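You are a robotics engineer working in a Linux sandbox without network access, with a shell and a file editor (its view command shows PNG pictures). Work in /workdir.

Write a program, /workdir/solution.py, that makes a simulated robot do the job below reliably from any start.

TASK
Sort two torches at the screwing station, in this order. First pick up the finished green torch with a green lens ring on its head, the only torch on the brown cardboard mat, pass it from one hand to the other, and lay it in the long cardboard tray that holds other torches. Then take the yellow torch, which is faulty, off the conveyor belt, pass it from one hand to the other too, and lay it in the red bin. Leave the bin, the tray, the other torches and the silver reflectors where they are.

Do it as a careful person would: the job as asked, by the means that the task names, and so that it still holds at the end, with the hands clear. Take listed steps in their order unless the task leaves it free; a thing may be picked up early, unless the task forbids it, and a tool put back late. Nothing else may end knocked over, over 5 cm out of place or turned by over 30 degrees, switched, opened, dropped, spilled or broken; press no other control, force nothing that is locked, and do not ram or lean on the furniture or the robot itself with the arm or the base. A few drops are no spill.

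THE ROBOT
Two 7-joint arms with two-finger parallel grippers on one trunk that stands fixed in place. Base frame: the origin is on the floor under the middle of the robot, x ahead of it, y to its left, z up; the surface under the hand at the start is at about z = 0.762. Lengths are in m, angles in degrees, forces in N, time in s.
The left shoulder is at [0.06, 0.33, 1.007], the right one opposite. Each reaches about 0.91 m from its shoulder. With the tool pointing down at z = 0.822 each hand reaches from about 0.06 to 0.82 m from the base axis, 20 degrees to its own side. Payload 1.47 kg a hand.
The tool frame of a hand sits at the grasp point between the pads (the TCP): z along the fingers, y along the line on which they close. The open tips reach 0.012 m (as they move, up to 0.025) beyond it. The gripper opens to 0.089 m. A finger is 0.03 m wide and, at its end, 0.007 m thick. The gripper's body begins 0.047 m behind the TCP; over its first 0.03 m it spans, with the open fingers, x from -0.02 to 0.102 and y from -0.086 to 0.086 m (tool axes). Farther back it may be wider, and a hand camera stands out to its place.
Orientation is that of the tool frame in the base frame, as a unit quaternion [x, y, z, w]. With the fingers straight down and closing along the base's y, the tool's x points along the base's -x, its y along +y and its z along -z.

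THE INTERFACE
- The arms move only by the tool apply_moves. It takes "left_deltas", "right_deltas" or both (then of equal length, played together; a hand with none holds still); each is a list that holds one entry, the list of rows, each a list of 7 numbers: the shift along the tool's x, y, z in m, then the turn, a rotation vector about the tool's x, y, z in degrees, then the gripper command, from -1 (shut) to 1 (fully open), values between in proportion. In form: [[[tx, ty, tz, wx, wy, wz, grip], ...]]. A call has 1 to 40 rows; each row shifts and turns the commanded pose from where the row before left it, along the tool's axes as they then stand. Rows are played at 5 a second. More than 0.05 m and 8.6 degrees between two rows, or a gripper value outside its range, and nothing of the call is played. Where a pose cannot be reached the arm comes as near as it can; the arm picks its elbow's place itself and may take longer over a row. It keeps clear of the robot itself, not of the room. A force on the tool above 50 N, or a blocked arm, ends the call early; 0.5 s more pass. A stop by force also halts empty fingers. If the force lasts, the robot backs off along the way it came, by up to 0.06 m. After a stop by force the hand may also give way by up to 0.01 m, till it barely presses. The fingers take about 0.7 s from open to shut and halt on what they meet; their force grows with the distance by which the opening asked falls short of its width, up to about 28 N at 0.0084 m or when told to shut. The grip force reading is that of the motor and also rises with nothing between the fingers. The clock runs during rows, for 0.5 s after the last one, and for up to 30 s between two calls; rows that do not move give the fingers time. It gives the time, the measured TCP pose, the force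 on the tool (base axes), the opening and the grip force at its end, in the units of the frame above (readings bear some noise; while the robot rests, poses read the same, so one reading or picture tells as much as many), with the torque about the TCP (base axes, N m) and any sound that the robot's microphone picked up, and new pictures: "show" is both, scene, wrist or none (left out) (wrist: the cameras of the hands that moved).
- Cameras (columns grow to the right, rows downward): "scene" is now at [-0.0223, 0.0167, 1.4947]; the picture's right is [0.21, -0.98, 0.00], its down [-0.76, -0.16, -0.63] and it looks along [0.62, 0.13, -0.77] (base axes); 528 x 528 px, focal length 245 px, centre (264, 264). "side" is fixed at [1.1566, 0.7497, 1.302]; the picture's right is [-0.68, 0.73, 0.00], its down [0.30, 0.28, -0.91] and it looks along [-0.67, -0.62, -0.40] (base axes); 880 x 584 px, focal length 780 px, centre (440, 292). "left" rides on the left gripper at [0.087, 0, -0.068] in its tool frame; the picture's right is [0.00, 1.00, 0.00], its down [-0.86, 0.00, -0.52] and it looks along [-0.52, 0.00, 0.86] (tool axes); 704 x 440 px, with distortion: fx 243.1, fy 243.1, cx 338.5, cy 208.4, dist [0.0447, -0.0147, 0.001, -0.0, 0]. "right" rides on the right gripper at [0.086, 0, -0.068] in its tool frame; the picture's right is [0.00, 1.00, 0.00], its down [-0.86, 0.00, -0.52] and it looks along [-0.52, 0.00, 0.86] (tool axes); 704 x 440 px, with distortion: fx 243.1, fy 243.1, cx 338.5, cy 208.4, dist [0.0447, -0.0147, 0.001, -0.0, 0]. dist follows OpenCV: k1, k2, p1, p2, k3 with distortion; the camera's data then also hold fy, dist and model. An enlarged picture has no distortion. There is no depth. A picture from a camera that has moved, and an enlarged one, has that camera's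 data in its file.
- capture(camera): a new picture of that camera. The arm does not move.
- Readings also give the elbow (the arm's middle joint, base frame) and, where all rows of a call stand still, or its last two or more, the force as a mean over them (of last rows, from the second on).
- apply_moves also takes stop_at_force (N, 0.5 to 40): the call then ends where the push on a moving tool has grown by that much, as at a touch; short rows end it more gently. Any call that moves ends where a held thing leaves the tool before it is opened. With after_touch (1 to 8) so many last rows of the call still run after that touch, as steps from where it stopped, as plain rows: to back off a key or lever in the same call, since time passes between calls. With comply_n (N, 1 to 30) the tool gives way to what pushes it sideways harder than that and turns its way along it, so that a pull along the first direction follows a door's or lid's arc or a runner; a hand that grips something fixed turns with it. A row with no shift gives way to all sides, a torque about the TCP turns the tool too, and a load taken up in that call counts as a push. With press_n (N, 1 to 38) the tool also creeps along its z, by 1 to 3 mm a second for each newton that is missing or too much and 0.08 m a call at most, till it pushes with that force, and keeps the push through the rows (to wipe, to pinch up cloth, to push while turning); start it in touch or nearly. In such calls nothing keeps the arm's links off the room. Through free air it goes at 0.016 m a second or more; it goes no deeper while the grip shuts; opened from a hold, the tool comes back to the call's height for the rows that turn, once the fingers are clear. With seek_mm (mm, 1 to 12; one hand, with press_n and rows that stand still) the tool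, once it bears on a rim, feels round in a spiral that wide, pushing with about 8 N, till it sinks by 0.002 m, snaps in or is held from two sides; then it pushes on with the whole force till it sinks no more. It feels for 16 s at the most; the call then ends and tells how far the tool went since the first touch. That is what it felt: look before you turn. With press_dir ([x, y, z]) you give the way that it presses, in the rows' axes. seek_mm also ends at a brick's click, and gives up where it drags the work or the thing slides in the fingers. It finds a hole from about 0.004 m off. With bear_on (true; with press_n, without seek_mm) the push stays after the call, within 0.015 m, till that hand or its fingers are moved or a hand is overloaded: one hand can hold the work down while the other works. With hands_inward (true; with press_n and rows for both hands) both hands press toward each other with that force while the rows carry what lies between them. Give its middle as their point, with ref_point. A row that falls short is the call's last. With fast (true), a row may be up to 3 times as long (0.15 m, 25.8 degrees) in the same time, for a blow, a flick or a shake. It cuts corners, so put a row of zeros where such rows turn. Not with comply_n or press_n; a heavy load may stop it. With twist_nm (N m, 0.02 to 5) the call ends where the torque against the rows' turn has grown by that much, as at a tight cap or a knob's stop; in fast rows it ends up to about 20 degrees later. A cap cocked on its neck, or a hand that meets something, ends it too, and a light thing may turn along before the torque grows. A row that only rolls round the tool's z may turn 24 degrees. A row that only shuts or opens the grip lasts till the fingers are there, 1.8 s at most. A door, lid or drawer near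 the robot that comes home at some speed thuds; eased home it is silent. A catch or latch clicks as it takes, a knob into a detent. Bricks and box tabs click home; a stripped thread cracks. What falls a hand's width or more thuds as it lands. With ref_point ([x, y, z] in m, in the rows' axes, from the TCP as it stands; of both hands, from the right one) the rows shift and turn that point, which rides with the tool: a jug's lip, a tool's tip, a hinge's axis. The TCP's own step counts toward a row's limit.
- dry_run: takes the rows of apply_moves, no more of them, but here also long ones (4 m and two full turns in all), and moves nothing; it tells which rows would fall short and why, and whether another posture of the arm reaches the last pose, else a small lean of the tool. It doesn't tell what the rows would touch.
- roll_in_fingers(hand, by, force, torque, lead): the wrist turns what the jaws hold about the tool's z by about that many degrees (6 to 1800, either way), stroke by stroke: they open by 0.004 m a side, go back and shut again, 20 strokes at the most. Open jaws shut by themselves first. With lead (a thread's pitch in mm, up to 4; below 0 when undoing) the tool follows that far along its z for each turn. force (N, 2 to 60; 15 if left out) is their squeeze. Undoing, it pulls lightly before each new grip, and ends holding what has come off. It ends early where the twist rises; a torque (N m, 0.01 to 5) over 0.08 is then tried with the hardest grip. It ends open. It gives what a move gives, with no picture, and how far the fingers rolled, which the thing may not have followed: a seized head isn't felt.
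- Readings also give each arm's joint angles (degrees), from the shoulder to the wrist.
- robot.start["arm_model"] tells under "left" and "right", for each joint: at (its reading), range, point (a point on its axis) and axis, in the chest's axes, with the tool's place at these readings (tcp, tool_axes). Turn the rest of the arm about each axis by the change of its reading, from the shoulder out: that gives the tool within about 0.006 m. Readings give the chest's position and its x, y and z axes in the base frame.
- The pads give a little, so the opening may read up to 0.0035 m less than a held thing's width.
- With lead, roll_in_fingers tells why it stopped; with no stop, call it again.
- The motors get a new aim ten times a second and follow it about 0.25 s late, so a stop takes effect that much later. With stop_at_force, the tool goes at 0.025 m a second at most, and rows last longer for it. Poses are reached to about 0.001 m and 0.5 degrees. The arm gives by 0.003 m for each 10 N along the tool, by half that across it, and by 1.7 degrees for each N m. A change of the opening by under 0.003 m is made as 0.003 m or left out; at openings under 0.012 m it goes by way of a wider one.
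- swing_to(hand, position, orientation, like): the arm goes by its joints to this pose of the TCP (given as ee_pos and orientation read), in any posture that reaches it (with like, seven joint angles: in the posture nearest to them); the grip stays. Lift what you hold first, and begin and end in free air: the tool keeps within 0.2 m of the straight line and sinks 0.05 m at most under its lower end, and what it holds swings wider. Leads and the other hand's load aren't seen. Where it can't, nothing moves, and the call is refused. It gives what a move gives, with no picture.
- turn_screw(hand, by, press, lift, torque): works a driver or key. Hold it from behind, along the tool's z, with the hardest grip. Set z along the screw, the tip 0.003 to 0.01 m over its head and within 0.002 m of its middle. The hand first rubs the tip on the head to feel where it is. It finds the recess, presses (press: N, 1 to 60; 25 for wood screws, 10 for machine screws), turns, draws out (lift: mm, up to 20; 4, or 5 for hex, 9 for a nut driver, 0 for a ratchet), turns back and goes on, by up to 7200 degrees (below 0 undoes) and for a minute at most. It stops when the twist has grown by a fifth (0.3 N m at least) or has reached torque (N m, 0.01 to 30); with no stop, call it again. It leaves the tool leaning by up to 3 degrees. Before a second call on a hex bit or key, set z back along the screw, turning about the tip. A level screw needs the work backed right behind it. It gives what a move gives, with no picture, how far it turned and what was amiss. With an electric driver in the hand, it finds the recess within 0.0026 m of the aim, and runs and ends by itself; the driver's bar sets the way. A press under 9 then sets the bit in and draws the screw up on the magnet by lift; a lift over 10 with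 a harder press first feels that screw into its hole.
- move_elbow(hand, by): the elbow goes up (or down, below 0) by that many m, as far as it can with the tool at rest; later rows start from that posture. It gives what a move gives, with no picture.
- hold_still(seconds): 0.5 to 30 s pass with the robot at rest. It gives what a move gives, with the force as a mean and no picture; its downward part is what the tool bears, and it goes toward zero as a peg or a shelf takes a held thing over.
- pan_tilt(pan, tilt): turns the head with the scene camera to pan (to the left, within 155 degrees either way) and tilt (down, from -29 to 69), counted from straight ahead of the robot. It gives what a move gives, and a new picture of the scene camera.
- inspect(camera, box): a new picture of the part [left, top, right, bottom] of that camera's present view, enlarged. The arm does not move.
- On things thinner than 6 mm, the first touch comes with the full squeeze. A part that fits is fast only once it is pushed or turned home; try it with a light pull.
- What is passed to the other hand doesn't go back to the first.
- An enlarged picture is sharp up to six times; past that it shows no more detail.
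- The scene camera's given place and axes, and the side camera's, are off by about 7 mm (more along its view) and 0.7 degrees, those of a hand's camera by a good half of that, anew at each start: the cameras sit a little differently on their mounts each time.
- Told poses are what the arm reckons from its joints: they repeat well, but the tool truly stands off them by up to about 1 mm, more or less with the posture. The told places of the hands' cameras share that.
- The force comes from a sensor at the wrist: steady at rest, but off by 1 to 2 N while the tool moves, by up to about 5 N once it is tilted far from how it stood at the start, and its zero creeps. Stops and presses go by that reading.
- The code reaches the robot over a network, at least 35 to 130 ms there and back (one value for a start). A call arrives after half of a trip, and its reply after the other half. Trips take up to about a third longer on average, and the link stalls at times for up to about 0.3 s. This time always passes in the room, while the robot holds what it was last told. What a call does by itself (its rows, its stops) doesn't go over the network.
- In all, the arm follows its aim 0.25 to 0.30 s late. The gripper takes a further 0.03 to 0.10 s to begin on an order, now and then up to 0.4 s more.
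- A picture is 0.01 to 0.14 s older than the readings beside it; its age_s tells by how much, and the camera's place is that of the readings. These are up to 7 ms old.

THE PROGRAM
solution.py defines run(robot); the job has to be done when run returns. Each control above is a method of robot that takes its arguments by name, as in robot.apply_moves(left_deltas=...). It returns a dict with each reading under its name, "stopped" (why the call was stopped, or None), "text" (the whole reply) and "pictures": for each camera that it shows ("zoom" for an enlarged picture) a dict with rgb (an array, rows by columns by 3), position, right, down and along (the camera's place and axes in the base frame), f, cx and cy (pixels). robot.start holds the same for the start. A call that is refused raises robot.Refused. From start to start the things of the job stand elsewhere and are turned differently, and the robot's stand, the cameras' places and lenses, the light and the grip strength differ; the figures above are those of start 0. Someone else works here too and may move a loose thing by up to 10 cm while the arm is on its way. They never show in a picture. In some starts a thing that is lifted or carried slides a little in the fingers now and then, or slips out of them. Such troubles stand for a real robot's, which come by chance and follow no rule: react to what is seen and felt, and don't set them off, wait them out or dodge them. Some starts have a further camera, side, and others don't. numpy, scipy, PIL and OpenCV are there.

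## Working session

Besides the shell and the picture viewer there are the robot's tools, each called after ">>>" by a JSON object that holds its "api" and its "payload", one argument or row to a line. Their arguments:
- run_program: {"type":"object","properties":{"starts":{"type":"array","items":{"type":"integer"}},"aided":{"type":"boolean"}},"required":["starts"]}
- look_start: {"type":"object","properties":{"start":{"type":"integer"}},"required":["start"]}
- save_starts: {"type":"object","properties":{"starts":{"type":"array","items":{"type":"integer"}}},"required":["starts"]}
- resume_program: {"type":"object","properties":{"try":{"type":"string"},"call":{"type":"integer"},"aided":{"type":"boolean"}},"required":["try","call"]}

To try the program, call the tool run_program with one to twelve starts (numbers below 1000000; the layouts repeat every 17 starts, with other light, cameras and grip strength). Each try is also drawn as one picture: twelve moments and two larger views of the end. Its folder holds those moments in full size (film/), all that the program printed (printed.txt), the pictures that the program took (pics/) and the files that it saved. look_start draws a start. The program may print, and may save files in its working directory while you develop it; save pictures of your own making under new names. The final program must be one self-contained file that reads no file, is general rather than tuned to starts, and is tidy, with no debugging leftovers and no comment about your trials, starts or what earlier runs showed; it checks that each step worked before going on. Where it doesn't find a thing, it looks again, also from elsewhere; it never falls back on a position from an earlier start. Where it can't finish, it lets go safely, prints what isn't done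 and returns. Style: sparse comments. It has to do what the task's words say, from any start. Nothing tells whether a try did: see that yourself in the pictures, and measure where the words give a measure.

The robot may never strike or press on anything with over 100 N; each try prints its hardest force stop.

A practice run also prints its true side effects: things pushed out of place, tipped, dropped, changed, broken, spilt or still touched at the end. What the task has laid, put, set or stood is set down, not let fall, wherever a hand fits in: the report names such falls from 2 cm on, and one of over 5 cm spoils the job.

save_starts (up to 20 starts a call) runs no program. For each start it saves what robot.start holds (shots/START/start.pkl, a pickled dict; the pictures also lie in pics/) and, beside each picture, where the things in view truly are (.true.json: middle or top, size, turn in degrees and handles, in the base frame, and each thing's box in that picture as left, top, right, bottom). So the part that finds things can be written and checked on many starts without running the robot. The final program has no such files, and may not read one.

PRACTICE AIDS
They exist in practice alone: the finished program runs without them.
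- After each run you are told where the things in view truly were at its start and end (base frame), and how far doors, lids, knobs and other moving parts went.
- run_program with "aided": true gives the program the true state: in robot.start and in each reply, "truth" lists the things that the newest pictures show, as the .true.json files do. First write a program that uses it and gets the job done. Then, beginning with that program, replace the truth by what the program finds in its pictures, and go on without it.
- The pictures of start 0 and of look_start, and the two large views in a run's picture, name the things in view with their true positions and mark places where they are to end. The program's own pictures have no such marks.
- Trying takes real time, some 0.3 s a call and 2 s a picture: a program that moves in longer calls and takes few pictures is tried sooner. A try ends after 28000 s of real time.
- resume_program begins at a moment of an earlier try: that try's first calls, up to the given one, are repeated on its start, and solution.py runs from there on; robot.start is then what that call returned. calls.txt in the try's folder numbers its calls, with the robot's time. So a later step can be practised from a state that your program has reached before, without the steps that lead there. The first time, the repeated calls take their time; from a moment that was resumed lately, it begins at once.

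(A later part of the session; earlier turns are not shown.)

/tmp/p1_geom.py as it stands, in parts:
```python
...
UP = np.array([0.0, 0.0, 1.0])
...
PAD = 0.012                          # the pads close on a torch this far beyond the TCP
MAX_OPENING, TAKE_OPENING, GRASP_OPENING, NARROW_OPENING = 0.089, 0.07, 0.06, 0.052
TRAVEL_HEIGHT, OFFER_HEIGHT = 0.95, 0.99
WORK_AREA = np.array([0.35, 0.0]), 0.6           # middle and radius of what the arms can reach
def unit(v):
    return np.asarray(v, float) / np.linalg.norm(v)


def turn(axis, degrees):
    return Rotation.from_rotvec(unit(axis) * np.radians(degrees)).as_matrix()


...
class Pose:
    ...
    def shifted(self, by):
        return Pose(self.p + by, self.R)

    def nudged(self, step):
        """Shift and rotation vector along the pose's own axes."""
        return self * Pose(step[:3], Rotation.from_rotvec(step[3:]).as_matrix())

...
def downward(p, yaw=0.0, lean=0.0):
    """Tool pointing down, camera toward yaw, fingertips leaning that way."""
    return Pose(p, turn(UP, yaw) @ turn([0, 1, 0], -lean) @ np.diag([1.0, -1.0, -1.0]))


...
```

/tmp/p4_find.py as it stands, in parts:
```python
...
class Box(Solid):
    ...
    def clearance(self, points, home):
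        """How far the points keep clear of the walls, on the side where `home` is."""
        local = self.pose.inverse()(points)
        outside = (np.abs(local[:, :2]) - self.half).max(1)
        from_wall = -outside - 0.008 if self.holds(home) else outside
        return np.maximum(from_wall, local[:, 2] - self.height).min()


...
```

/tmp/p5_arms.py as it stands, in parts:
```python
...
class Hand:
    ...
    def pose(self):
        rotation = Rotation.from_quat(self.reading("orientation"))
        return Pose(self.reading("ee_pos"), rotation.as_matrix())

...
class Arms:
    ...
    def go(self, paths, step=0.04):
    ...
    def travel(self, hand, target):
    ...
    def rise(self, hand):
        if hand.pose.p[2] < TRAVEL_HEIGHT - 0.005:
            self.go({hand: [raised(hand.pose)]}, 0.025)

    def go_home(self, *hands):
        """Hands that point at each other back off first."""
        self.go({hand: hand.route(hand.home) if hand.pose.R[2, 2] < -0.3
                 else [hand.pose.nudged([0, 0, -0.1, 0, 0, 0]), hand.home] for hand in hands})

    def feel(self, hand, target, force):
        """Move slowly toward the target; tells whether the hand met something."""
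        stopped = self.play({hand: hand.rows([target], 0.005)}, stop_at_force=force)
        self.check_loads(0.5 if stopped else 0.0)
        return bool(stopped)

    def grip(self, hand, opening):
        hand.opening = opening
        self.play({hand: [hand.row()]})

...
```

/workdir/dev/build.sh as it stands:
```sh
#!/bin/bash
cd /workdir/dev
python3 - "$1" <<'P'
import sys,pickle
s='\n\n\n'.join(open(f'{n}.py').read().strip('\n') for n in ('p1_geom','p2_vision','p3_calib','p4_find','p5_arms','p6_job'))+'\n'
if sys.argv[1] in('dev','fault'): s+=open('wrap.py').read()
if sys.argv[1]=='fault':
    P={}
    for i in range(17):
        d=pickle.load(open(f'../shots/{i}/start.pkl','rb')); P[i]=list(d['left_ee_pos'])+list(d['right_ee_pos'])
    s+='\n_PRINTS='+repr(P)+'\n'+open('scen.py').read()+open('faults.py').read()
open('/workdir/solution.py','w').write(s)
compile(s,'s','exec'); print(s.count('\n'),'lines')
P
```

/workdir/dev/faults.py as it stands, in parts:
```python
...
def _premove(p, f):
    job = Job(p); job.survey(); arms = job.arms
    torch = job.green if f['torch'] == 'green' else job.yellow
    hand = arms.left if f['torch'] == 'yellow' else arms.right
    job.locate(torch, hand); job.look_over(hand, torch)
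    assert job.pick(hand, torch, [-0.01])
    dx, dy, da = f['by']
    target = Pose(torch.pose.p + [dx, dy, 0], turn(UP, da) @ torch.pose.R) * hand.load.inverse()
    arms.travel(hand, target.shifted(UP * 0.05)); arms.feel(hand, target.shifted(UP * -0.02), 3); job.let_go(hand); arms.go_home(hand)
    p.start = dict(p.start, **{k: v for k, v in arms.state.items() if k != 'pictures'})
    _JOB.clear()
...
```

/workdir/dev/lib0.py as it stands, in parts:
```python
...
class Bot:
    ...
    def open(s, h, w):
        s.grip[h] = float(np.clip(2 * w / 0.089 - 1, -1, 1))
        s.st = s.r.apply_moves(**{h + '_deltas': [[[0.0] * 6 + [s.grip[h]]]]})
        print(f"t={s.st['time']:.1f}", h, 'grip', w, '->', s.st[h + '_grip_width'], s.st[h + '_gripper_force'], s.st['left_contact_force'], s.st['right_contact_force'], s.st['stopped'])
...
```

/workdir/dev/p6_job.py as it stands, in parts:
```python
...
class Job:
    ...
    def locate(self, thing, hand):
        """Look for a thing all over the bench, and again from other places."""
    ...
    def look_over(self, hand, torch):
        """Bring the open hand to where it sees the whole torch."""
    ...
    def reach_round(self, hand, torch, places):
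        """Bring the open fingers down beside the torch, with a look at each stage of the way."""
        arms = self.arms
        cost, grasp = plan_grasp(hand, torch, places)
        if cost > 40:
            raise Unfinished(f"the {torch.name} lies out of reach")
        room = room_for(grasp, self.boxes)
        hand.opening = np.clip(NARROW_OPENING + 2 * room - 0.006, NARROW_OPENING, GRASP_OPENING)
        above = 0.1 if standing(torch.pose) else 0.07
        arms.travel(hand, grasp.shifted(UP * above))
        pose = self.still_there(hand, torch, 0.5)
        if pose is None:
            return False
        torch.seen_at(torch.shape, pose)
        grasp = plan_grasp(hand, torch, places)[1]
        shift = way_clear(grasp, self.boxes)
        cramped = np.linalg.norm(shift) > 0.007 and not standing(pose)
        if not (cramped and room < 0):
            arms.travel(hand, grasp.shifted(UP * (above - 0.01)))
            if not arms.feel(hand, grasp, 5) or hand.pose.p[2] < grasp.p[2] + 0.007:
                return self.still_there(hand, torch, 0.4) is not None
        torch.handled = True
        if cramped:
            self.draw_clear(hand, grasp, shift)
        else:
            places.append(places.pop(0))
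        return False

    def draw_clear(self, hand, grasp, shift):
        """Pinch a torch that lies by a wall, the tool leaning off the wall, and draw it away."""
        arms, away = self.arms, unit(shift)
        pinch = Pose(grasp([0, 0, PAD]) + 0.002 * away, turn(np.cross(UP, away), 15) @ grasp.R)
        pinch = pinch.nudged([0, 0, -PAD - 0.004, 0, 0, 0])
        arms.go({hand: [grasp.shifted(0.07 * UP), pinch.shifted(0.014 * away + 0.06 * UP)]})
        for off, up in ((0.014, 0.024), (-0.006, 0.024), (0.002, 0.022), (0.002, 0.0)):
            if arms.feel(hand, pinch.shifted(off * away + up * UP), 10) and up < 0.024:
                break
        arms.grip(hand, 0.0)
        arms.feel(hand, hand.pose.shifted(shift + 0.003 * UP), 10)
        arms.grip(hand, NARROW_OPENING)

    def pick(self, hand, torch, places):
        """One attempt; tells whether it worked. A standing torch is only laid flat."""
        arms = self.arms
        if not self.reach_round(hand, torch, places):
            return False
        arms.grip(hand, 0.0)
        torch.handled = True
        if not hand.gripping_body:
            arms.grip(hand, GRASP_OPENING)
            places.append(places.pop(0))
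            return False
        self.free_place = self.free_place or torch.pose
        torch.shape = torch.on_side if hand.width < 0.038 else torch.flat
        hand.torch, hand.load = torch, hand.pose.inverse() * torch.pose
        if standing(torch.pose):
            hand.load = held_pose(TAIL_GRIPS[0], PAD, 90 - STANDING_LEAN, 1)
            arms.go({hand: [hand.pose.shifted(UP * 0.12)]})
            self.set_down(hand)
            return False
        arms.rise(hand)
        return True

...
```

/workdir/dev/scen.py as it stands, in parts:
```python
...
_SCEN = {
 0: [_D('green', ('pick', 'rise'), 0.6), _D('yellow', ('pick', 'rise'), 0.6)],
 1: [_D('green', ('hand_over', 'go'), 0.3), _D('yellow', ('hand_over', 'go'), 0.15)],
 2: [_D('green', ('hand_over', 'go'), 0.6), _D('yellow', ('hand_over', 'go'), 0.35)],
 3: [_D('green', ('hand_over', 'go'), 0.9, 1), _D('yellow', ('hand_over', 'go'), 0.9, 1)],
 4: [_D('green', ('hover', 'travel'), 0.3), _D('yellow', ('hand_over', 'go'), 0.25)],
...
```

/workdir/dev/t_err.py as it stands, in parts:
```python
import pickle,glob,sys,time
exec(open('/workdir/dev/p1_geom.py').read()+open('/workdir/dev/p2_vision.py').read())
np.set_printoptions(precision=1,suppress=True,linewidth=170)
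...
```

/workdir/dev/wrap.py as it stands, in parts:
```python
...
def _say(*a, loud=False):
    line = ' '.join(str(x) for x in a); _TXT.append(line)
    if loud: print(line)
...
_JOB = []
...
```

```bash
cd /workdir; python3 - <<'P'
p='dev/faults.py'; s=open(p).read()
old="    job.locate(torch, hand); job.look_over(hand, torch)\n"
new=old+'''    if f.get('wall'):
        box = job.bin if f['wall'] == 'bin' else job.tray
        side = -1 if f['wall'] == 'bin' else 1
        body = np.array([[x, side * w, 0.0] for x, w in zip(np.linspace(-0.08, 0.085, 12), [0.0205] * 9 + [0.026, 0.0275, 0.03])])
        d = 0.0
        while d < 0.12 and box.clearance(torch.pose(body + [0, side * d, 0]), torch.pose.p) > -0.001: d += 0.001
        at = torch.pose([0.0, -side * 0.045, 0]); at[2] = 0.797
        start = downward(at, torch.pose.yaw)
        hand.opening = 0.0
        arms.travel(hand, start.shifted(UP * 0.08)); arms.feel(hand, start, 8)
        arms.feel(hand, start.shifted(torch.pose.R[:, 1] * side * (d + 0.045 - 0.0205 - 0.008)), 15)
        arms.go({hand: [hand.pose.shifted(torch.pose.R[:, 1] * -side * 0.01)]})
        arms.rise(hand); hand.opening = MAX_OPENING; arms.go_home(hand)
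        _say('  FAULT pushed', d, loud=True)
        p.start = dict(p.start, **{k: v for k, v in arms.state.items() if k != 'pictures'})
        _JOB.clear(); return
'''
assert old in s
open(p,'w').write(s.replace(old,new))
open('dev/scen.py','a').write('''
_SCEN.update({i: [dict(kind='premove', torch='green', wall=w)] for i, w in ((4, 'bin'), (1, 'bin'), (2, 'bin'), (5, 'tray'))})
''')
P
dev/build.sh fault
```

```text
1407 lines
```

>>> {"api": "run_program", "payload": {
  "starts": [4,1,2],
  "aided": true
}}

```text
start 4: the program ran to its end; ended at 145 s after 112 calls; force stops 0; side effects: reflector was pushed out of place; picture: runs/016_start4/film.png
truly, at the start (base frame, m): green-ringed torch middle [0.474, -0.035, 0.785], turned -90.0 degrees; cardboard tray top [0.448, 0.249, 0.766], turned -89.0 degrees; unscrewed torch middle [0.827, 0.056, 0.781], turned -83.0 degrees; red reject bin top [0.412, -0.15, 0.765], turned 94.0 degrees; reject bin middle [0.412, -0.15, 0.792], turned 94.0 degrees; screwdriver bit middle [0.393, -0.315, 0.781], turned to -0.0 degrees (shut 0.0, open 360.0); cardboard tray middle [0.448, 0.249, 0.795], turned -89.0 degrees; fitted reflector middle [0.541, -0.035, 0.788], turned -90.0 degrees; lens ring middle [0.554, -0.035, 0.793], turned -90.0 degrees; screw feeder middle [0.558, -0.358, 0.832], turned -94.0 degrees; screwed torch middle [0.436, 0.302, 0.787], turned 92.0 degrees; feeder power switch middle [0.621, -0.407, 0.904], turned to 12.0 degrees (shut -12.0, open 12.0); reflector middle [0.538, 0.3, 0.796], turned 17.0 degrees; screwed torch middle [0.459, 0.366, 0.787], turned 92.0 degrees; reflector middle [0.663, -0.208, 0.771], turned -68.0 degrees; reflector middle [0.538, 0.339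, 0.8], turned -32.0 degrees
truly, at the end (base frame, m): green-ringed torch middle [0.453, 0.158, 0.789], turned 92.0 degrees; cardboard tray top [0.448, 0.262, 0.766], turned -89.0 degrees; unscrewed torch middle [0.413, -0.162, 0.789], turned 91.0 degrees; red reject bin top [0.412, -0.163, 0.765], turned 91.0 degrees; torch switch middle [0.435, -0.162, 0.809], slid to -0.0 (shut 0.0, open 0.005); green-ringed torch switch middle [0.475, 0.159, 0.81], slid to -0.0 (shut 0.0, open 0.005); green-ringed torch plug slider middle [0.39, 0.156, 0.795], slid to 0.0 (shut 0.0, open 0.016); torch plug slider middle [0.35, -0.164, 0.795], slid to 0.0 (shut 0.0, open 0.016); reject bin middle [0.412, -0.163, 0.792], turned 91.0 degrees; cardboard tray middle [0.448, 0.262, 0.795], turned -89.0 degrees; screwed torch middle [0.437, 0.315, 0.787], turned 92.0 degrees; fitted reflector middle [0.52, 0.161, 0.791], turned 86.0 degrees; lens ring middle [0.533, 0.161, 0.796], turned 92.0 degrees; screwdriver bit middle [0.393, -0.315, 0.781], turned to -0.0 degrees (shut 0.0, open 360.0); screw middle [0.569, -0.38, 0.84], turned -133.0 degrees; reflector middle [0.537, 0.29, 0.778], turned 0.0 degrees
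truly, parts that move: screwdriver bit turns from 0 (shut) to 360 (open) degrees: -0 at the start, -0 to -0 on the way, -0 at the end; feeder power switch turns from -12 (shut) to 12 (open) degrees: 12 at the start, 12 to 12 on the way, 12 at the end; screwdriver lever turns from 0 (shut) to 4 (open) degrees: -0 at the start, -0 to -0 on the way, -0 at the end; green-ringed torch plug slider slides from 0 (shut) to 16 (open) mm: 0 at the start, 0 to 0 on the way, 0 at the end; green-ringed torch switch slides from 0 (shut) to 5 (open) mm: 0 at the start, 0 to 0 on the way, -0 at the end; torch plug slider slides from 0 (shut) to 16 (open) mm: 0 at the start, 0 to 0 on the way, 0 at the end; torch switch slides from 0 (shut) to 5 (open) mm: 0 at the start, 0 to 0 on the way, -0 at the end
  FAULT pushed 0.028000000000000018
  TRUTH moved reject bin [0.412, -0.151, 0.792] 93.0 [0.412, -0.163, 0.792] 91.0
  TRUTH moved cardboard tray [0.448, 0.249, 0.795] -89.0 [0.448, 0.258, 0.795] -89.0
  TRUTH moved cardboard tray [0.448, 0.258, 0.795] -89.0 [0.448, 0.262, 0.795] -89.0
    draw_clear
    find green torch True [ 0.473 -0.027  0.787] yaw 4 err [1. 0. 2.] -0.1 share 1.00 91
scenario 4 unused [] calls 112 pics 48 t 144.8

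start 1: the program ran to its end; ended at 152 s after 110 calls; force stops 0; side effects: none; picture: runs/016_start1/film.png
truly, at the start (base frame, m): green-ringed torch middle [0.424, -0.085, 0.785], turned -90.0 degrees; cardboard tray top [0.379, 0.275, 0.765], turned 97.0 degrees; unscrewed torch middle [0.777, 0.006, 0.781], turned -83.0 degrees; red reject bin top [0.397, -0.236, 0.765], turned -86.0 degrees; reflector middle [0.613, -0.258, 0.771], turned -68.0 degrees; feeder power switch middle [0.571, -0.457, 0.904], turned to 12.0 degrees (shut -12.0, open 12.0); screwed torch middle [0.402, 0.11, 0.787], turned 97.0 degrees; reflector middle [0.307, 0.095, 0.822], turned 169.0 degrees; screwed torch middle [0.379, 0.158, 0.787], turned -83.0 degrees; screw feeder middle [0.508, -0.408, 0.832], turned -94.0 degrees; screw middle [0.433, -0.401, 0.849], turned -94.0 degrees; screw middle [0.428, -0.401, 0.849], turned -94.0 degrees; screwed torch middle [0.396, 0.224, 0.787], turned -83.0 degrees; lens ring middle [0.504, -0.085, 0.793], turned -90.0 degrees; screw middle [0.522, -0.441, 0.84], turned -118.0 degrees; fitted reflector middle [0.491, -0.085, 0.788], turned -90.0 degrees
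truly, at the end (base frame, m): green-ringed torch middle [0.369, 0.362, 0.787], turned 98.0 degrees; cardboard tray top [0.379, 0.275, 0.765], turned 97.0 degrees; unscrewed torch middle [0.399, -0.246, 0.789], turned 95.0 degrees; red reject bin top [0.399, -0.246, 0.765], turned -85.0 degrees; torch switch middle [0.421, -0.244, 0.809], slid to -0.0 (shut 0.0, open 0.005); screwed torch middle [0.396, 0.224, 0.787], turned -83.0 degrees; torch plug slider middle [0.336, -0.251, 0.795], slid to 0.0 (shut 0.0, open 0.016); reject bin middle [0.399, -0.246, 0.792], turned -85.0 degrees; screwed torch middle [0.379, 0.158, 0.787], turned -83.0 degrees; reflector middle [0.307, 0.095, 0.822], turned 169.0 degrees; cardboard tray middle [0.379, 0.275, 0.794], turned 97.0 degrees; reflector middle [0.295, 0.218, 0.794], turned -152.0 degrees; reflector middle [0.299, 0.178, 0.797], turned 147.0 degrees; screwed torch middle [0.402, 0.11, 0.787], turned 97.0 degrees; lens ring middle [0.448, 0.372, 0.795], turned 98.0 degrees; fitted reflector middle [0.435, 0.371, 0.79], turned 92.0 degrees
truly, parts that move: feeder power switch turns from -12 (shut) to 12 (open) degrees: 12 at the start, 12 to 12 on the way, 12 at the end; screwdriver bit turns from 0 (shut) to 360 (open) degrees: -0 at the start, -0 to -0 on the way, -0 at the end; green-ringed torch plug slider slides from 0 (shut) to 16 (open) mm: 0 at the start, 0 to 0 on the way, 0 at the end; green-ringed torch switch slides from 0 (shut) to 5 (open) mm: -0 at the start, -0 to -0 on the way, -0 at the end; screwdriver lever turns from 0 (shut) to 4 (open) degrees: -0 at the start, -0 to -0 on the way, -0 at the end; torch plug slider slides from 0 (shut) to 16 (open) mm: 0 at the start, 0 to 0 on the way, 0 at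 the end; torch switch slides from 0 (shut) to 5 (open) mm: 0 at the start, 0 to 0 on the way, -0 at the end
  FAULT pushed 0.059000000000000045
  TRUTH moved reject bin [0.397, -0.236, 0.792] -86.0 [0.399, -0.246, 0.792] -85.0
    draw_clear
    find green torch True [ 0.422 -0.107  0.789] yaw 6 err [0. 2. 4.] -0.5 share 1.00 86
  POSTURE 53 right [-84.  90.  88. 147.   2.  27.  -4.] [0.141, -0.6159, 1.0069]
  POSTURE 61 right [-84.  89.  88. 147.   2.  27.  -4.] [0.1409, -0.617, 1.0081]
  POSTURE 87 right [-104.   90.   88.  135.    0.   51.   -3.] [0.04, -0.6268, 1.0071]
  POSTURE 90 right [-95.  89.  88. 142.   1.  34.  -3.] [0.0889, -0.626, 1.0079]
  POSTURE 93 right [-86.  90.  88. 144.   1.  24.  -3.] [0.135, -0.6179, 1.0049]
  POSTURE 94 right [-86.  90.  88. 144.   1.  24.  -3.] [0.135, -0.6179, 1.0049]
scenario 1 unused [] calls 110 pics 48 t 152.0

start 2: the program ran to its end; ended at 130 s after 98 calls; force stops 0; side effects: none; picture: runs/016_start2/film.png
truly, at the start (base frame, m): green-ringed torch middle [0.424, -0.085, 0.785], turned -90.0 degrees; cardboard tray top [0.398, 0.199, 0.766], turned -89.0 degrees; unscrewed torch middle [0.777, 0.006, 0.781], turned -83.0 degrees; red reject bin top [0.428, -0.224, 0.765], turned 113.0 degrees; reject bin middle [0.428, -0.224, 0.792], turned 113.0 degrees; reflector middle [0.488, 0.25, 0.796], turned 17.0 degrees; cardboard tray middle [0.398, 0.199, 0.795], turned -89.0 degrees; screwed torch middle [0.386, 0.252, 0.787], turned 92.0 degrees; reflector middle [0.488, 0.289, 0.8], turned -32.0 degrees; fitted reflector middle [0.491, -0.085, 0.788], turned -90.0 degrees; lens ring middle [0.504, -0.085, 0.793], turned -90.0 degrees; screwed torch middle [0.409, 0.316, 0.787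], turned 92.0 degrees; reflector middle [0.56, 0.204, 0.773], turned 50.0 degrees; reflector middle [0.488, 0.371, 0.823], turned -15.0 degrees; screwed torch middle [0.391, 0.366, 0.787], turned -89.0 degrees; screwdriver bit middle [0.343, -0.365, 0.781], turned to -0.0 degrees (shut 0.0, open 360.0)
truly, at the end (base frame, m): green-ringed torch middle [0.4, 0.111, 0.789], turned 92.0 degrees; cardboard tray top [0.398, 0.199, 0.766], turned -89.0 degrees; unscrewed torch middle [0.428, -0.226, 0.789], turned 112.0 degrees; red reject bin top [0.429, -0.226, 0.765], turned 112.0 degrees; torch switch middle [0.448, -0.218, 0.809], slid to -0.0 (shut 0.0, open 0.005); torch plug slider middle [0.369, -0.249, 0.795], slid to 0.0 (shut 0.0, open 0.016); reflector middle [0.488, 0.25, 0.797], turned 17.0 degrees; green-ringed torch switch middle [0.421, 0.112, 0.81], slid to -0.0 (shut 0.0, open 0.005); screwed torch middle [0.386, 0.252, 0.787], turned 92.0 degrees; reflector middle [0.488, 0.289, 0.8], turned -32.0 degrees; reject bin middle [0.429, -0.226, 0.792], turned 112.0 degrees; cardboard tray middle [0.398, 0.199, 0.795], turned -89.0 degrees; reflector middle [0.488, 0.371, 0.823], turned -16.0 degrees; screwed torch middle [0.409, 0.316, 0.787], turned 92.0 degrees; lens ring middle [0.48, 0.114, 0.796], turned 92.0 degrees; fitted reflector middle [0.466, 0.114, 0.791], turned 86.0 degrees
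truly, parts that move: screwdriver bit turns from 0 (shut) to 360 (open) degrees: -0 at the start, -0 to -0 on the way, -0 at the end; green-ringed torch plug slider slides from 0 (shut) to 16 (open) mm: 0 at the start, 0 to 0 on the way, 0 at the end; green-ringed torch switch slides from 0 (shut) to 5 (open) mm: -0 at the start, -0 to -0 on the way, -0 at the end; feeder power switch turns from -12 (shut) to 12 (open) degrees: 12 at the start, 12 to 12 on the way, 12 at the end; screwdriver lever turns from 0 (shut) to 4 (open) degrees: -0 at the start, -0 to -0 on the way, -0 at the end; torch plug slider slides from 0 (shut) to 16 (open) mm: -0 at the start, -0 to -0 on the way, 0 at the end; torch switch slides from 0 (shut) to 5 (open) mm: 0 at the start, 0 to 0 on the way, -0 at the end
  FAULT pushed 0.02000000000000001
scenario 2 unused [] calls 98 pics 46 t 129.7
```

```bash
cd /workdir; grep -n -B22 -A6 "draw_clear" runs/016_start4/log.txt | cut -c1-165; echo; grep -E "^#[0-9]+ t=.* r \[|draw_clear|FAULT" runs/016_start1/log.txt | cut -c1-120 | sed -n 1,48p
```

```text
40-    find red bin True [ 0.435 -0.161  0.762] yaw 4 err [ 23. -10.] 0.6 share 1.00 45
41-#29 pic 19 right run/run/survey
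42-    follow red bin True [ 0.413 -0.152  0.762] yaw 3 err [ 1. -1.] 0.2 share 1.00 123
43-#30 pic 20 scene run/run/sort/locate
44-    find green torch True [ 0.496 -0.068  0.786] yaw 3 err [22. -6.  1.] -0.1 share 1.00 31
45-#31 t=30.3 7 r [ 0.436 -0.068  0.97 ] [ 33 -13   7 136 -19  41  52] w 0.0888 F [-0.2, -0.1, -0.1] 
46-#32 pic 21 right sort/look_over
47-    follow green torch True [ 0.474 -0.061  0.784] yaw 3 err [ 0.  1. -1.] 0.1 share 1.00 108
48-#33 t=32.9 7 r [ 0.43  -0.064  0.863] [ 34   5   2 129   0  45  33] w 0.052 F [0.3, 0.0, -0.2] 
49-#34 pic 22 right still_there
50-    still_there [ 0.472 -0.062  0.782] yaw 3 err [-2.  0. -3.] -0.0
51-#35 t=34.2 3 r [ 0.426 -0.044  0.854] [ 40  14   3 118 -14  59  48] w 0.052 F [-0.2, 0.0, -0.1] 
52-#36 t=36.4 8 r [ 0.425 -0.044  0.817] [ 40  18   3 119 -16  54  50] w 0.052 F [-0.1, -0.1, -0.2] 
53-  TRUTH moved reject bin [0.412, -0.151, 0.792] 93.0 [0.412, -0.163, 0.792] 91.0
54-#37 t=37.9 4 r [ 0.427 -0.064  0.818] [ 38  16   2 122 -16  52  49] w 0.052 F [-0.1, 0.5, -0.2] 
55-#38 t=38.9 2 r [ 0.426 -0.055  0.816] [ 39  17   3 121 -16  53  50] w 0.052 F [-0.1, -0.1, -0.1] 
56-#39 t=40.5 5 r [ 0.426 -0.056  0.793] [ 42  20   0 122 -15  49  50] w 0.052 F [-0.3, -0.2, -0.1] 
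57-#40 t=42.1 1 r [ 0.426 -0.056  0.794] [ 42  20   0 122 -16  49  50] w 0.0436 F [-0.7, -0.5, 2.7] 
58-  TRUTH moved cardboard tray [0.448, 0.249, 0.795] -89.0 [0.448, 0.258, 0.795] -89.0
59-#41 t=44.1 7 r [ 0.425 -0.026  0.795] [ 43  22   1 117 -15  52  51] w 0.0436 F [0.3, -0.7, -1.9] 
60-  TRUTH moved cardboard tray [0.448, 0.258, 0.795] -89.0 [0.448, 0.262, 0.795] -89.0
61-#42 t=45.2 1 r [ 0.425 -0.027  0.796] [ 43  22   1 117 -15  52  51] w 0.0516 F [0.0, -1.2, -0.4] 
62:    draw_clear
63-#43 t=47.2 7 r [ 0.425 -0.027  0.95 ] [ 43   9   2 107 -12  74  46] w 0.0516 F [-0.1, 0.2, -0.4] 
64-#44 t=49.3 6 r [ 0.412 -0.061  1.03 ] [ 41 -19   2 132 -18  52  53] w 0.0888 F [0.0, 0.0, -0.2] 
65-#45 pic 23 right sort/look_over
66-    follow green torch False [ 0.472 -0.062  0.782] yaw 3 err [ -0. -35.  -3.] -1.0 share 0.03 90
67-    find green torch True [ 0.473 -0.027  0.787] yaw 4 err [1. 0. 2.] -0.1 share 1.00 91
68-    follow red bin True [ 0.413 -0.162  0.762] yaw 1 err [1. 1.] 0.3 share 1.00 111

#5 t=6.0 24 r [ 0.42 -0.22  1.06] [-130   33  156  132  -20   69   34] w 0.0888 F [0.0, -0.4, -0.3] 
#12 t=10.7 7 r [ 0.364 -0.092  0.97 ] [-107   30  155  147  -38   52   70] w 0.0888 F [0.5, -0.3, -0.3] 
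#14 t=13.6 6 r [ 0.424 -0.039  0.877] [-99  -8 136 125   8  50  33] w 0.0 F [-0.3, 0.1, 0.0] 
#15 t=17.7 17 r [ 0.424 -0.038  0.797] [-103  -19  142  128   19   38   25] w 0.0 F [-0.4, 0.1, 0.0] 
#16 t=21.6 16 r [ 0.423 -0.114  0.797] [-103  -12  135  138   16   34   18] w 0.0 F [0.0, 0.5, 0.1] 
#17 t=22.5 1 r [ 0.424 -0.104  0.797] [-103  -13  135  137   17   34   19] w 0.0 F [-0.5, 0.1, -0.1] 
#18 t=24.6 7 r [ 0.423 -0.104  0.95 ] [-100   10  134  128   -8   60   38] w 0.0 F [-0.3, 0.3, 0.1] 
#19 t=27.2 6 r [ 0.42 -0.22  1.06] [-114   38  145  131  -29   73   42] w 0.0888 F [0.3, 0.1, -0.2] 
  FAULT pushed 0.059000000000000045
#24 t=28.7 1 r [ 0.42  -0.219  1.06 ] [-114   38  145  131  -29   73   42] w 0.0888 F [0.4, 0.2, 0.2] 
#31 t=33.1 6 r [ 0.368 -0.152  0.971] [-116   40  155  153  -38   53   62] w 0.0888 F [0.7, -0.2, -0.3] 
#33 t=35.8 7 r [ 0.382 -0.147  0.865] [-101   15  130  146  -16   45   37] w 0.0515 F [0.3, -0.3, -0.3] 
#35 t=37.3 3 r [ 0.378 -0.127  0.856] [-96   3 135 138 -18  54  46] w 0.0515 F [-0.1, 0.1, 0.2] 
#36 t=39.6 8 r [ 0.377 -0.127  0.82 ] [-95  -4 133 140 -13  46  43] w 0.0515 F [0.2, 0.1, 0.5] 
#37 t=41.4 5 r [ 0.38  -0.148  0.821] [-95  -1 131 142 -16  46  43] w 0.0515 F [0.1, 0.1, 0.2] 
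#38 t=42.5 2 r [ 0.379 -0.14   0.819] [-95  -3 131 141 -15  46  43] w 0.0515 F [-0.7, 0.1, 0.9] 
#39 t=44.1 5 r [ 0.379 -0.139  0.796] [-100   -7  136  142  -12   41   41] w 0.0515 F [-0.6, -0.1, 0.3] 
#40 t=45.8 1 r [ 0.379 -0.139  0.796] [-99  -7 136 142 -12  42  41] w 0.0435 F [-0.2, -0.3, 0.3] 
#41 t=47.9 7 r [ 0.377 -0.11   0.799] [-97 -10 138 138  -8  44  42] w 0.0435 F [-0.3, -0.1, -1.0] 
#42 t=49.2 1 r [ 0.377 -0.11   0.799] [-97 -10 138 138  -8  44  42] w 0.052 F [-0.2, -0.2, 0.4] 
    draw_clear
#43 t=51.4 7 r [ 0.377 -0.11   0.95 ] [-96  10 140 127 -19  72  48] w 0.052 F [-0.4, 0.0, 0.2] 
#44 t=53.7 6 r [ 0.364 -0.143  1.03 ] [-105   44  153  144  -40   67   66] w 0.0888 F [0.3, 0.2, -0.5] 
#46 t=57.0 7 r [ 0.378 -0.113  0.866] [-88  13 123 142 -16  46  41] w 0.06 F [-0.5, 0.3, 0.0] 
#48 t=58.0 1 r [ 0.377 -0.112  0.854] [-87  11 121 144 -14  43  40] w 0.06 F [-0.6, 0.1, 0.0] 
#49 t=61.1 12 r [ 0.377 -0.113  0.795] [-82  -7 117 146  11  31  21] w 0.06 F [-0.2, 0.2, -0.3] 
#51 t=62.9 1 r [ 0.377 -0.113  0.795] [-82  -7 117 146  11  31  21] w 0.0413 F [-0.4, -0.1, 0.0] 
#52 t=65.0 7 r [ 0.377 -0.113  0.951] [-90  25 130 135 -21  63  47] w 0.0413 F [-0.2, 0.1, -1.1] 
#53 t=68.9 16 r [ 0.44 -0.1   0.99] [-84  90  88 147   2  27  -4] w 0.0413 F [-0.2, 0.4, -2.2] 
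#61 t=77.3 1 r [ 0.44 -0.1   0.99] [-84  89  88 147   2  27  -4] w 0.0696 F [-0.2, 0.4, -0.8] 
#62 t=81.1 15 r [ 0.42 -0.22  1.06] [-119   36  148  131  -26   72   39] w 0.0696 F [0.0, 0.0, 0.0] 
#71 t=93.0 hold_still r [ 0.42 -0.22  1.06] [-119   36  148  131  -26   72   39] w 0.0696 F [0.0, 0.0, 0.3] 
#87 t=119.6 22 r [ 0.48 -0.28  0.99] [-104   90   88  135    0   51   -3] w 0.0696 F [-0.2, 0.2, -1.0] 
#90 t=121.2 3 r [ 0.487 -0.191  0.991] [-95  89  88 142   1  34  -3] w 0.0696 F [-0.1, 0.3, -0.8] 
#93 t=124.7 12 r [ 0.493 -0.135  0.991] [-86  90  88 144   1  24  -3] w 0.0696 F [-0.2, 0.3, -1.1] 
#94 t=126.5 1 r [ 0.493 -0.135  0.99 ] [-86  90  88 144   1  24  -3] w 0.0429 F [0.2, 0.2, -1.0] 
#97 t=135.9 14 r [ 0.407 -0.143  0.951] [-104   24  137  138  -22   57   42] w 0.0429 F [0.0, -0.1, -0.5] 
#100 t=138.1 6 r [ 0.406 -0.245  0.909] [-112   32  129  146  -31   56   34] w 0.0429 F [-0.4, 0.0, -0.3] 
#103 t=139.6 1 r [ 0.406 -0.244  0.882] [-112   28  126  149  -31   50   34] w 0.0429 F [-0.2, 0.0, 0.4] 
#104 t=143.9 23 r [ 0.407 -0.245  0.802] [-99  11 110 154 -24  28  27] w 0.0429 F [-0.5, -0.4, 1.2] stopped in row 19 (r
#105 t=145.1 hold_still r [ 0.406 -0.245  0.802] [-99  11 110 154 -24  28  27] w 0.0429 F [0.3, -0.3, 0.2] 
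#106 t=146.2 1 r [ 0.406 -0.244  0.802] [-99  11 109 154 -23  29  26] w 0.0552 F [-0.3, 0.1, -0.1] 
#107 t=148.1 6 r [ 0.406 -0.244  0.95 ] [-113   35  133  142  -29   64   34] w 0.0552 F [-0.2, 0.3, -0.7] 
#108 t=150.2 5 r [ 0.339 -0.246  1.03 ] [-125   62  159  154  -35   71   49] w 0.0888 F [0.4, 0.1, -0.2] 
#110 t=152.0 5 r [ 0.42  -0.221  1.06 ] [-116   37  146  131  -28   72   41] w 0.0888 F [-0.5, -0.3, -0.5] 
```

```bash
cd /workdir; python3 - <<'P'
p='dev/p6_job.py'; s=open(p).read()
old=s[s.index("    def draw_clear("):s.index("    def pick(")]
new='''    def draw_clear(self, hand, grasp, shift):
        """Pinch a torch that lies by a wall, the tool leaning off the wall, and draw it away."""
        arms, away = self.arms, unit(shift)
        pinch = Pose(grasp([0, 0, PAD]) + 0.004 * away, turn(np.cross(UP, away), 15) @ grasp.R)
        pinch = pinch.nudged([0, 0, -PAD - 0.004, 0, 0, 0])
        arms.go({hand: [grasp.shifted(0.07 * UP), pinch.shifted(0.012 * away + 0.06 * UP)]})
        for slack in (0.012, -0.007, 0.0):
            arms.feel(hand, pinch.shifted(slack * away + 0.024 * UP), 10)
        arms.feel(hand, pinch, 10)
        arms.grip(hand, 0.0)
        above = hand.pose.p[2] - pinch.p[2]
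        arms.feel(hand, grasp.shifted(0.8 * shift + (above + 0.003) * UP), 10)
        arms.grip(hand, NARROW_OPENING)

'''
open(p,'w').write(s.replace(old,new))
P
dev/build.sh fault
```

```text
1408 lines
```

>>> {"api": "run_program", "payload": {
  "starts": [4,5],
  "aided": true
}}

```text
start 4: the program ran to its end; ended at 145 s after 112 calls; force stops 0; side effects: none; picture: runs/017_start4/film.png
truly, at the start (base frame, m): green-ringed torch middle [0.474, -0.035, 0.785], turned -90.0 degrees; cardboard tray top [0.448, 0.249, 0.766], turned -89.0 degrees; unscrewed torch middle [0.827, 0.056, 0.781], turned -83.0 degrees; red reject bin top [0.412, -0.15, 0.765], turned 94.0 degrees; reject bin middle [0.412, -0.15, 0.792], turned 94.0 degrees; screwdriver bit middle [0.393, -0.315, 0.781], turned to -0.0 degrees (shut 0.0, open 360.0); cardboard tray middle [0.448, 0.249, 0.795], turned -89.0 degrees; fitted reflector middle [0.541, -0.035, 0.788], turned -90.0 degrees; lens ring middle [0.554, -0.035, 0.793], turned -90.0 degrees; screw feeder middle [0.558, -0.358, 0.832], turned -94.0 degrees; screwed torch middle [0.436, 0.302, 0.787], turned 92.0 degrees; feeder power switch middle [0.621, -0.407, 0.904], turned to 12.0 degrees (shut -12.0, open 12.0); reflector middle [0.538, 0.3, 0.796], turned 17.0 degrees; screwed torch middle [0.459, 0.366, 0.787], turned 92.0 degrees; reflector middle [0.663, -0.208, 0.771], turned -68.0 degrees; reflector middle [0.538, 0.339, 0.8], turned -32.0 degrees
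truly, at the end (base frame, m): green-ringed torch middle [0.451, 0.153, 0.789], turned 92.0 degrees; cardboard tray top [0.448, 0.249, 0.766], turned -89.0 degrees; unscrewed torch middle [0.412, -0.164, 0.789], turned 91.0 degrees; red reject bin top [0.412, -0.166, 0.765], turned 91.0 degrees; torch switch middle [0.434, -0.164, 0.809], slid to -0.0 (shut 0.0, open 0.005); green-ringed torch switch middle [0.473, 0.154, 0.81], slid to -0.0 (shut 0.0, open 0.005); green-ringed torch plug slider middle [0.388, 0.151, 0.795], slid to 0.0 (shut 0.0, open 0.016); torch plug slider middle [0.35, -0.166, 0.795], slid to 0.0 (shut 0.0, open 0.016); cardboard tray middle [0.448, 0.249, 0.795], turned -89.0 degrees; reject bin middle [0.412, -0.166, 0.792], turned 91.0 degrees; screwed torch middle [0.436, 0.302, 0.787], turned 92.0 degrees; fitted reflector middle [0.518, 0.156, 0.791], turned 86.0 degrees; lens ring middle [0.532, 0.156, 0.796], turned 92.0 degrees; screwdriver bit middle [0.393, -0.315, 0.781], turned to -0.0 degrees (shut 0.0, open 360.0); reflector middle [0.538, 0.3, 0.797], turned 17.0 degrees; reflector middle [0.538, 0.339, 0.8], turned -32.0 degrees
truly, parts that move: screwdriver bit turns from 0 (shut) to 360 (open) degrees: -0 at the start, -0 to -0 on the way, -0 at the end; feeder power switch turns from -12 (shut) to 12 (open) degrees: 12 at the start, 12 to 12 on the way, 12 at the end; screwdriver lever turns from 0 (shut) to 4 (open) degrees: -0 at the start, -0 to -0 on the way, -0 at the end; green-ringed torch plug slider slides from 0 (shut) to 16 (open) mm: 0 at the start, 0 to 0 on the way, 0 at the end; green-ringed torch switch slides from 0 (shut) to 5 (open) mm: 0 at the start, 0 to 0 on the way, -0 at the end; torch plug slider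 slides from 0 (shut) to 16 (open) mm: 0 at the start, 0 to 0 on the way, 0 at the end; torch switch slides from 0 (shut) to 5 (open) mm: 0 at the start, 0 to 0 on the way, -0 at the end
  FAULT pushed 0.02900000000000002
  TRUTH moved reject bin [0.412, -0.152, 0.792] 93.0 [0.412, -0.166, 0.792] 91.0
    draw_clear
scenario 4 unused [] calls 112 pics 48 t 144.6

start 5: the program ran to its end; ended at 146 s after 112 calls; force stops 0; side effects: reflector was pushed out of place; picture: runs/017_start5/film.png
truly, at the start (base frame, m): green-ringed torch middle [0.474, -0.035, 0.785], turned -90.0 degrees; cardboard tray top [0.448, 0.249, 0.766], turned -89.0 degrees; unscrewed torch middle [0.827, 0.056, 0.781], turned -83.0 degrees; red reject bin top [0.412, -0.2, 0.765], turned 91.0 degrees; cardboard tray middle [0.448, 0.249, 0.795], turned -89.0 degrees; screwed torch middle [0.436, 0.302, 0.787], turned 92.0 degrees; reflector middle [0.538, 0.3, 0.796], turned 17.0 degrees; reflector middle [0.538, 0.339, 0.8], turned -32.0 degrees; screwed torch middle [0.459, 0.366, 0.787], turned 92.0 degrees; reflector middle [0.61, 0.254, 0.773], turned 50.0 degrees; reject bin middle [0.412, -0.2, 0.792], turned 91.0 degrees; reflector middle [0.538, 0.421, 0.823], turned -15.0 degrees; screwed torch middle [0.442, 0.416, 0.787], turned -89.0 degrees; fitted reflector middle [0.541, -0.035, 0.788], turned -90.0 degrees; lens ring middle [0.554, -0.035, 0.793], turned -90.0 degrees; screwdriver bit middle [0.393, -0.315, 0.781], turned to -0.0 degrees (shut 0.0, open 360.0)
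truly, at the end (base frame, m): green-ringed torch middle [0.454, 0.18, 0.789], turned 91.0 degrees; cardboard tray top [0.448, 0.268, 0.766], turned -89.0 degrees; unscrewed torch middle [0.413, -0.199, 0.789], turned 91.0 degrees; red reject bin top [0.412, -0.2, 0.765], turned 91.0 degrees; torch switch middle [0.435, -0.199, 0.809], slid to -0.0 (shut 0.0, open 0.005); green-ringed torch switch middle [0.476, 0.18, 0.81], slid to -0.0 (shut 0.0, open 0.005); green-ringed torch plug slider middle [0.391, 0.179, 0.795], slid to 0.0 (shut 0.0, open 0.016); torch plug slider middle [0.35, -0.2, 0.795], slid to 0.0 (shut 0.0, open 0.016); reject bin middle [0.412, -0.2, 0.792], turned 91.0 degrees; cardboard tray middle [0.448, 0.268, 0.795], turned -89.0 degrees; fitted reflector middle [0.521, 0.182, 0.791], turned 86.0 degrees; lens ring middle [0.534, 0.181, 0.796], turned 91.0 degrees; screwed torch middle [0.436, 0.321, 0.787], turned 92.0 degrees; screwdriver bit middle [0.393, -0.315, 0.781], turned to -0.0 degrees (shut 0.0, open 360.0); reflector middle [0.537, 0.311, 0.793], turned 22.0 degrees; screw middle [0.569, -0.38, 0.84], turned -133.0 degrees
truly, parts that move: screwdriver bit turns from 0 (shut) to 360 (open) degrees: -0 at the start, -0 to -0 on the way, -0 at the end; feeder power switch turns from -12 (shut) to 12 (open) degrees: 12 at the start, 12 to 12 on the way, 12 at the end; green-ringed torch plug slider slides from 0 (shut) to 16 (open) mm: 0 at the start, 0 to 0 on the way, 0 at the end; green-ringed torch switch slides from 0 (shut) to 5 (open) mm: 0 at the start, 0 to 0 on the way, -0 at the end; screwdriver lever turns from 0 (shut) to 4 (open) degrees: -0 at the start, -0 to -0 on the way, -0 at the end; torch plug slider slides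 from 0 (shut) to 16 (open) mm: 0 at the start, 0 to 0 on the way, 0 at the end; torch switch slides from 0 (shut) to 5 (open) mm: 0 at the start, 0 to 0 on the way, -0 at the end
  TRUTH moved cardboard tray [0.448, 0.249, 0.795] -89.0 [0.448, 0.256, 0.795] -88.0
  FAULT pushed 0.05600000000000004
  TRUTH moved cardboard tray [0.448, 0.256, 0.795] -88.0 [0.448, 0.268, 0.795] -89.0
    draw_clear
    find green torch True [ 0.475 -0.005  0.786] yaw -3 err [1. 2. 1.] 0.6 share 1.00 91
scenario 5 unused [] calls 112 pics 48 t 146.2
```

```bash
cd /workdir; cp dev/p6_job.py dev/bak3/p6_pinch.py; python3 - <<'P'
p='dev/p6_job.py'; s=open(p).read()
old=s[s.index("    def draw_clear("):s.index("    def pick(")]
new='''    def draw_clear(self, hand, torch, grasp, shift):
        """Draw a torch away from a wall, the fingertips set astride its round head."""
        arms = self.arms
        head = downward(torch.pose([0.07, 0, 0]), grasp.yaw)
        hand.opening = ASTRIDE_OPENING
        arms.go({hand: [head.shifted(0.085 * UP)]})
        if arms.feel(hand, head.shifted(0.03 * UP), 3):
            arms.feel(hand, hand.pose.shifted(np.clip(1.6 * shift, -0.045, 0.045)), 10)

'''
s=s.replace(old,new).replace("self.draw_clear(hand, grasp, shift)","self.draw_clear(hand, torch, grasp, shift)")
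open(p,'w').write(s)
p='dev/p1_geom.py'; s=open(p).read()
old="MAX_OPENING, TAKE_OPENING, GRASP_OPENING, NARROW_OPENING = 0.089, 0.07, 0.06, 0.052\n"
new="MAX_OPENING, TAKE_OPENING, GRASP_OPENING = 0.089, 0.07, 0.06\nNARROW_OPENING, ASTRIDE_OPENING = 0.052, 0.03\n"
assert old in s
open(p,'w').write(s.replace(old,new))
p='dev/faults.py'; s=open(p).read()
open(p,'w').write(s.replace("(d + 0.045 - 0.0205 - 0.008)","(d + 0.045 - 0.0205 - (0.016 if side > 0 else 0.008))"))
P
dev/build.sh fault
```

```text
1404 lines
```

>>> {"api": "run_program", "payload": {
  "starts": [4,5],
  "aided": true
}}

```text
start 4: the program ran to its end; ended at 157 s after 119 calls; force stops 0; side effects: none; picture: runs/018_start4/film.png
truly, at the start (base frame, m): green-ringed torch middle [0.474, -0.035, 0.785], turned -90.0 degrees; cardboard tray top [0.448, 0.249, 0.766], turned -89.0 degrees; unscrewed torch middle [0.827, 0.056, 0.781], turned -83.0 degrees; red reject bin top [0.412, -0.15, 0.765], turned 94.0 degrees; reject bin middle [0.412, -0.15, 0.792], turned 94.0 degrees; screwdriver bit middle [0.393, -0.315, 0.781], turned to -0.0 degrees (shut 0.0, open 360.0); cardboard tray middle [0.448, 0.249, 0.795], turned -89.0 degrees; fitted reflector middle [0.541, -0.035, 0.788], turned -90.0 degrees; lens ring middle [0.554, -0.035, 0.793], turned -90.0 degrees; screw feeder middle [0.558, -0.358, 0.832], turned -94.0 degrees; screwed torch middle [0.436, 0.302, 0.787], turned 92.0 degrees; feeder power switch middle [0.621, -0.407, 0.904], turned to 12.0 degrees (shut -12.0, open 12.0); reflector middle [0.538, 0.3, 0.796], turned 17.0 degrees; screwed torch middle [0.459, 0.366, 0.787], turned 92.0 degrees; reflector middle [0.663, -0.208, 0.771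], turned -68.0 degrees; reflector middle [0.538, 0.339, 0.8], turned -32.0 degrees
truly, at the end (base frame, m): green-ringed torch middle [0.446, 0.161, 0.791], turned 88.0 degrees; cardboard tray top [0.448, 0.249, 0.766], turned -89.0 degrees; unscrewed torch middle [0.414, -0.152, 0.789], turned 92.0 degrees; red reject bin top [0.413, -0.153, 0.765], turned 93.0 degrees; torch switch middle [0.436, -0.151, 0.809], slid to 0.0 (shut 0.0, open 0.005); green-ringed torch switch middle [0.469, 0.174, 0.806], slid to -0.0 (shut 0.0, open 0.005); torch plug slider middle [0.351, -0.155, 0.795], slid to 0.0 (shut 0.0, open 0.016); cardboard tray middle [0.448, 0.249, 0.795], turned -89.0 degrees; screwed torch middle [0.436, 0.302, 0.787], turned 92.0 degrees; reject bin middle [0.413, -0.153, 0.792], turned 93.0 degrees; fitted reflector middle [0.513, 0.162, 0.791], turned 69.0 degrees; lens ring middle [0.526, 0.161, 0.795], turned 88.0 degrees; screwdriver bit middle [0.393, -0.315, 0.781], turned to -0.0 degrees (shut 0.0, open 360.0); reflector middle [0.538, 0.3, 0.797], turned 17.0 degrees; reflector middle [0.538, 0.339, 0.8], turned -32.0 degrees; screw middle [0.569, -0.38, 0.84], turned -133.0 degrees
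truly, parts that move: screwdriver bit turns from 0 (shut) to 360 (open) degrees: -0 at the start, -0 to -0 on the way, -0 at the end; feeder power switch turns from -12 (shut) to 12 (open) degrees: 12 at the start, 12 to 12 on the way, 12 at the end; screwdriver lever turns from 0 (shut) to 4 (open) degrees: -0 at the start, -0 to -0 on the way, -0 at the end; green-ringed torch switch slides from 0 (shut) to 5 (open) mm: -0 at the start, -0 to -0 on the way, -0 at the end; green-ringed torch plug slider slides from 0 (shut) to 16 (open) mm: 0 at the start, 0 to 0 on the way, 0 at the end; torch plug slider slides from 0 (shut) to 16 (open) mm: 0 at the start, 0 to 0 on the way, 0 at the end; torch switch slides from 0 (shut) to 5 (open) mm: 0 at the start, 0 to 0 on the way, 0 at the end
  FAULT pushed 0.028000000000000018
    draw_clear
    draw_clear
    find green torch True [ 0.474 -0.048  0.789] yaw 10 err [0. 1. 2.] 2.4 share 0.84 91
scenario 4 unused [] calls 119 pics 50 t 156.9

start 5: the program ran to its end; ended at 145 s after 111 calls; force stops 0; side effects: none; picture: runs/018_start5/film.png
truly, at the start (base frame, m): green-ringed torch middle [0.474, -0.035, 0.785], turned -90.0 degrees; cardboard tray top [0.448, 0.249, 0.766], turned -89.0 degrees; unscrewed torch middle [0.827, 0.056, 0.781], turned -83.0 degrees; red reject bin top [0.412, -0.2, 0.765], turned 91.0 degrees; cardboard tray middle [0.448, 0.249, 0.795], turned -89.0 degrees; screwed torch middle [0.436, 0.302, 0.787], turned 92.0 degrees; reflector middle [0.538, 0.3, 0.796], turned 17.0 degrees; reflector middle [0.538, 0.339, 0.8], turned -32.0 degrees; screwed torch middle [0.459, 0.366, 0.787], turned 92.0 degrees; reflector middle [0.61, 0.254, 0.773],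 turned 50.0 degrees; reject bin middle [0.412, -0.2, 0.792], turned 91.0 degrees; reflector middle [0.538, 0.421, 0.823], turned -15.0 degrees; screwed torch middle [0.442, 0.416, 0.787], turned -89.0 degrees; fitted reflector middle [0.541, -0.035, 0.788], turned -90.0 degrees; lens ring middle [0.554, -0.035, 0.793], turned -90.0 degrees; screwdriver bit middle [0.393, -0.315, 0.781], turned to -0.0 degrees (shut 0.0, open 360.0)
truly, at the end (base frame, m): green-ringed torch middle [0.45, 0.184, 0.789], turned 95.0 degrees; cardboard tray top [0.448, 0.249, 0.766], turned -88.0 degrees; unscrewed torch middle [0.414, -0.2, 0.789], turned 91.0 degrees; red reject bin top [0.412, -0.2, 0.765], turned 91.0 degrees; torch switch middle [0.436, -0.199, 0.809], slid to 0.0 (shut 0.0, open 0.005); green-ringed torch switch middle [0.471, 0.186, 0.81], slid to -0.0 (shut 0.0, open 0.005); green-ringed torch plug slider middle [0.387, 0.179, 0.795], slid to 0.0 (shut 0.0, open 0.016); torch plug slider middle [0.351, -0.201, 0.795], slid to 0.0 (shut 0.0, open 0.016); reject bin middle [0.412, -0.2, 0.792], turned 91.0 degrees; cardboard tray middle [0.448, 0.249, 0.795], turned -88.0 degrees; screwed torch middle [0.436, 0.302, 0.787], turned 92.0 degrees; fitted reflector middle [0.517, 0.188, 0.792], turned 98.0 degrees; lens ring middle [0.53, 0.191, 0.796], turned 95.0 degrees; reflector middle [0.537, 0.3, 0.796], turned 17.0 degrees; screwdriver bit middle [0.393, -0.315, 0.781], turned to -0.0 degrees (shut 0.0, open 360.0); reflector middle [0.538, 0.339, 0.8], turned -32.0 degrees
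truly, parts that move: screwdriver bit turns from 0 (shut) to 360 (open) degrees: -0 at the start, -0 to -0 on the way, -0 at the end; feeder power switch turns from -12 (shut) to 12 (open) degrees: 12 at the start, 12 to 12 on the way, 12 at the end; screwdriver lever turns from 0 (shut) to 4 (open) degrees: -0 at the start, -0 to -0 on the way, -0 at the end; green-ringed torch switch slides from 0 (shut) to 5 (open) mm: -0 at the start, -0 to -0 on the way, -0 at the end; green-ringed torch plug slider slides from 0 (shut) to 16 (open) mm: 0 at the start, 0 to 0 on the way, 0 at the end; torch plug slider slides from 0 (shut) to 16 (open) mm: 0 at the start, 0 to 0 on the way, 0 at the end; torch switch slides from 0 (shut) to 5 (open) mm: 0 at the start, 0 to 0 on the way, 0 at the end
  FAULT pushed 0.05600000000000004
    draw_clear
    find green torch True [ 0.474 -0.001  0.788] yaw -6 err [1. 3. 1.] -2.7 share 0.82 90
scenario 5 unused [] calls 111 pics 48 t 145.2
```

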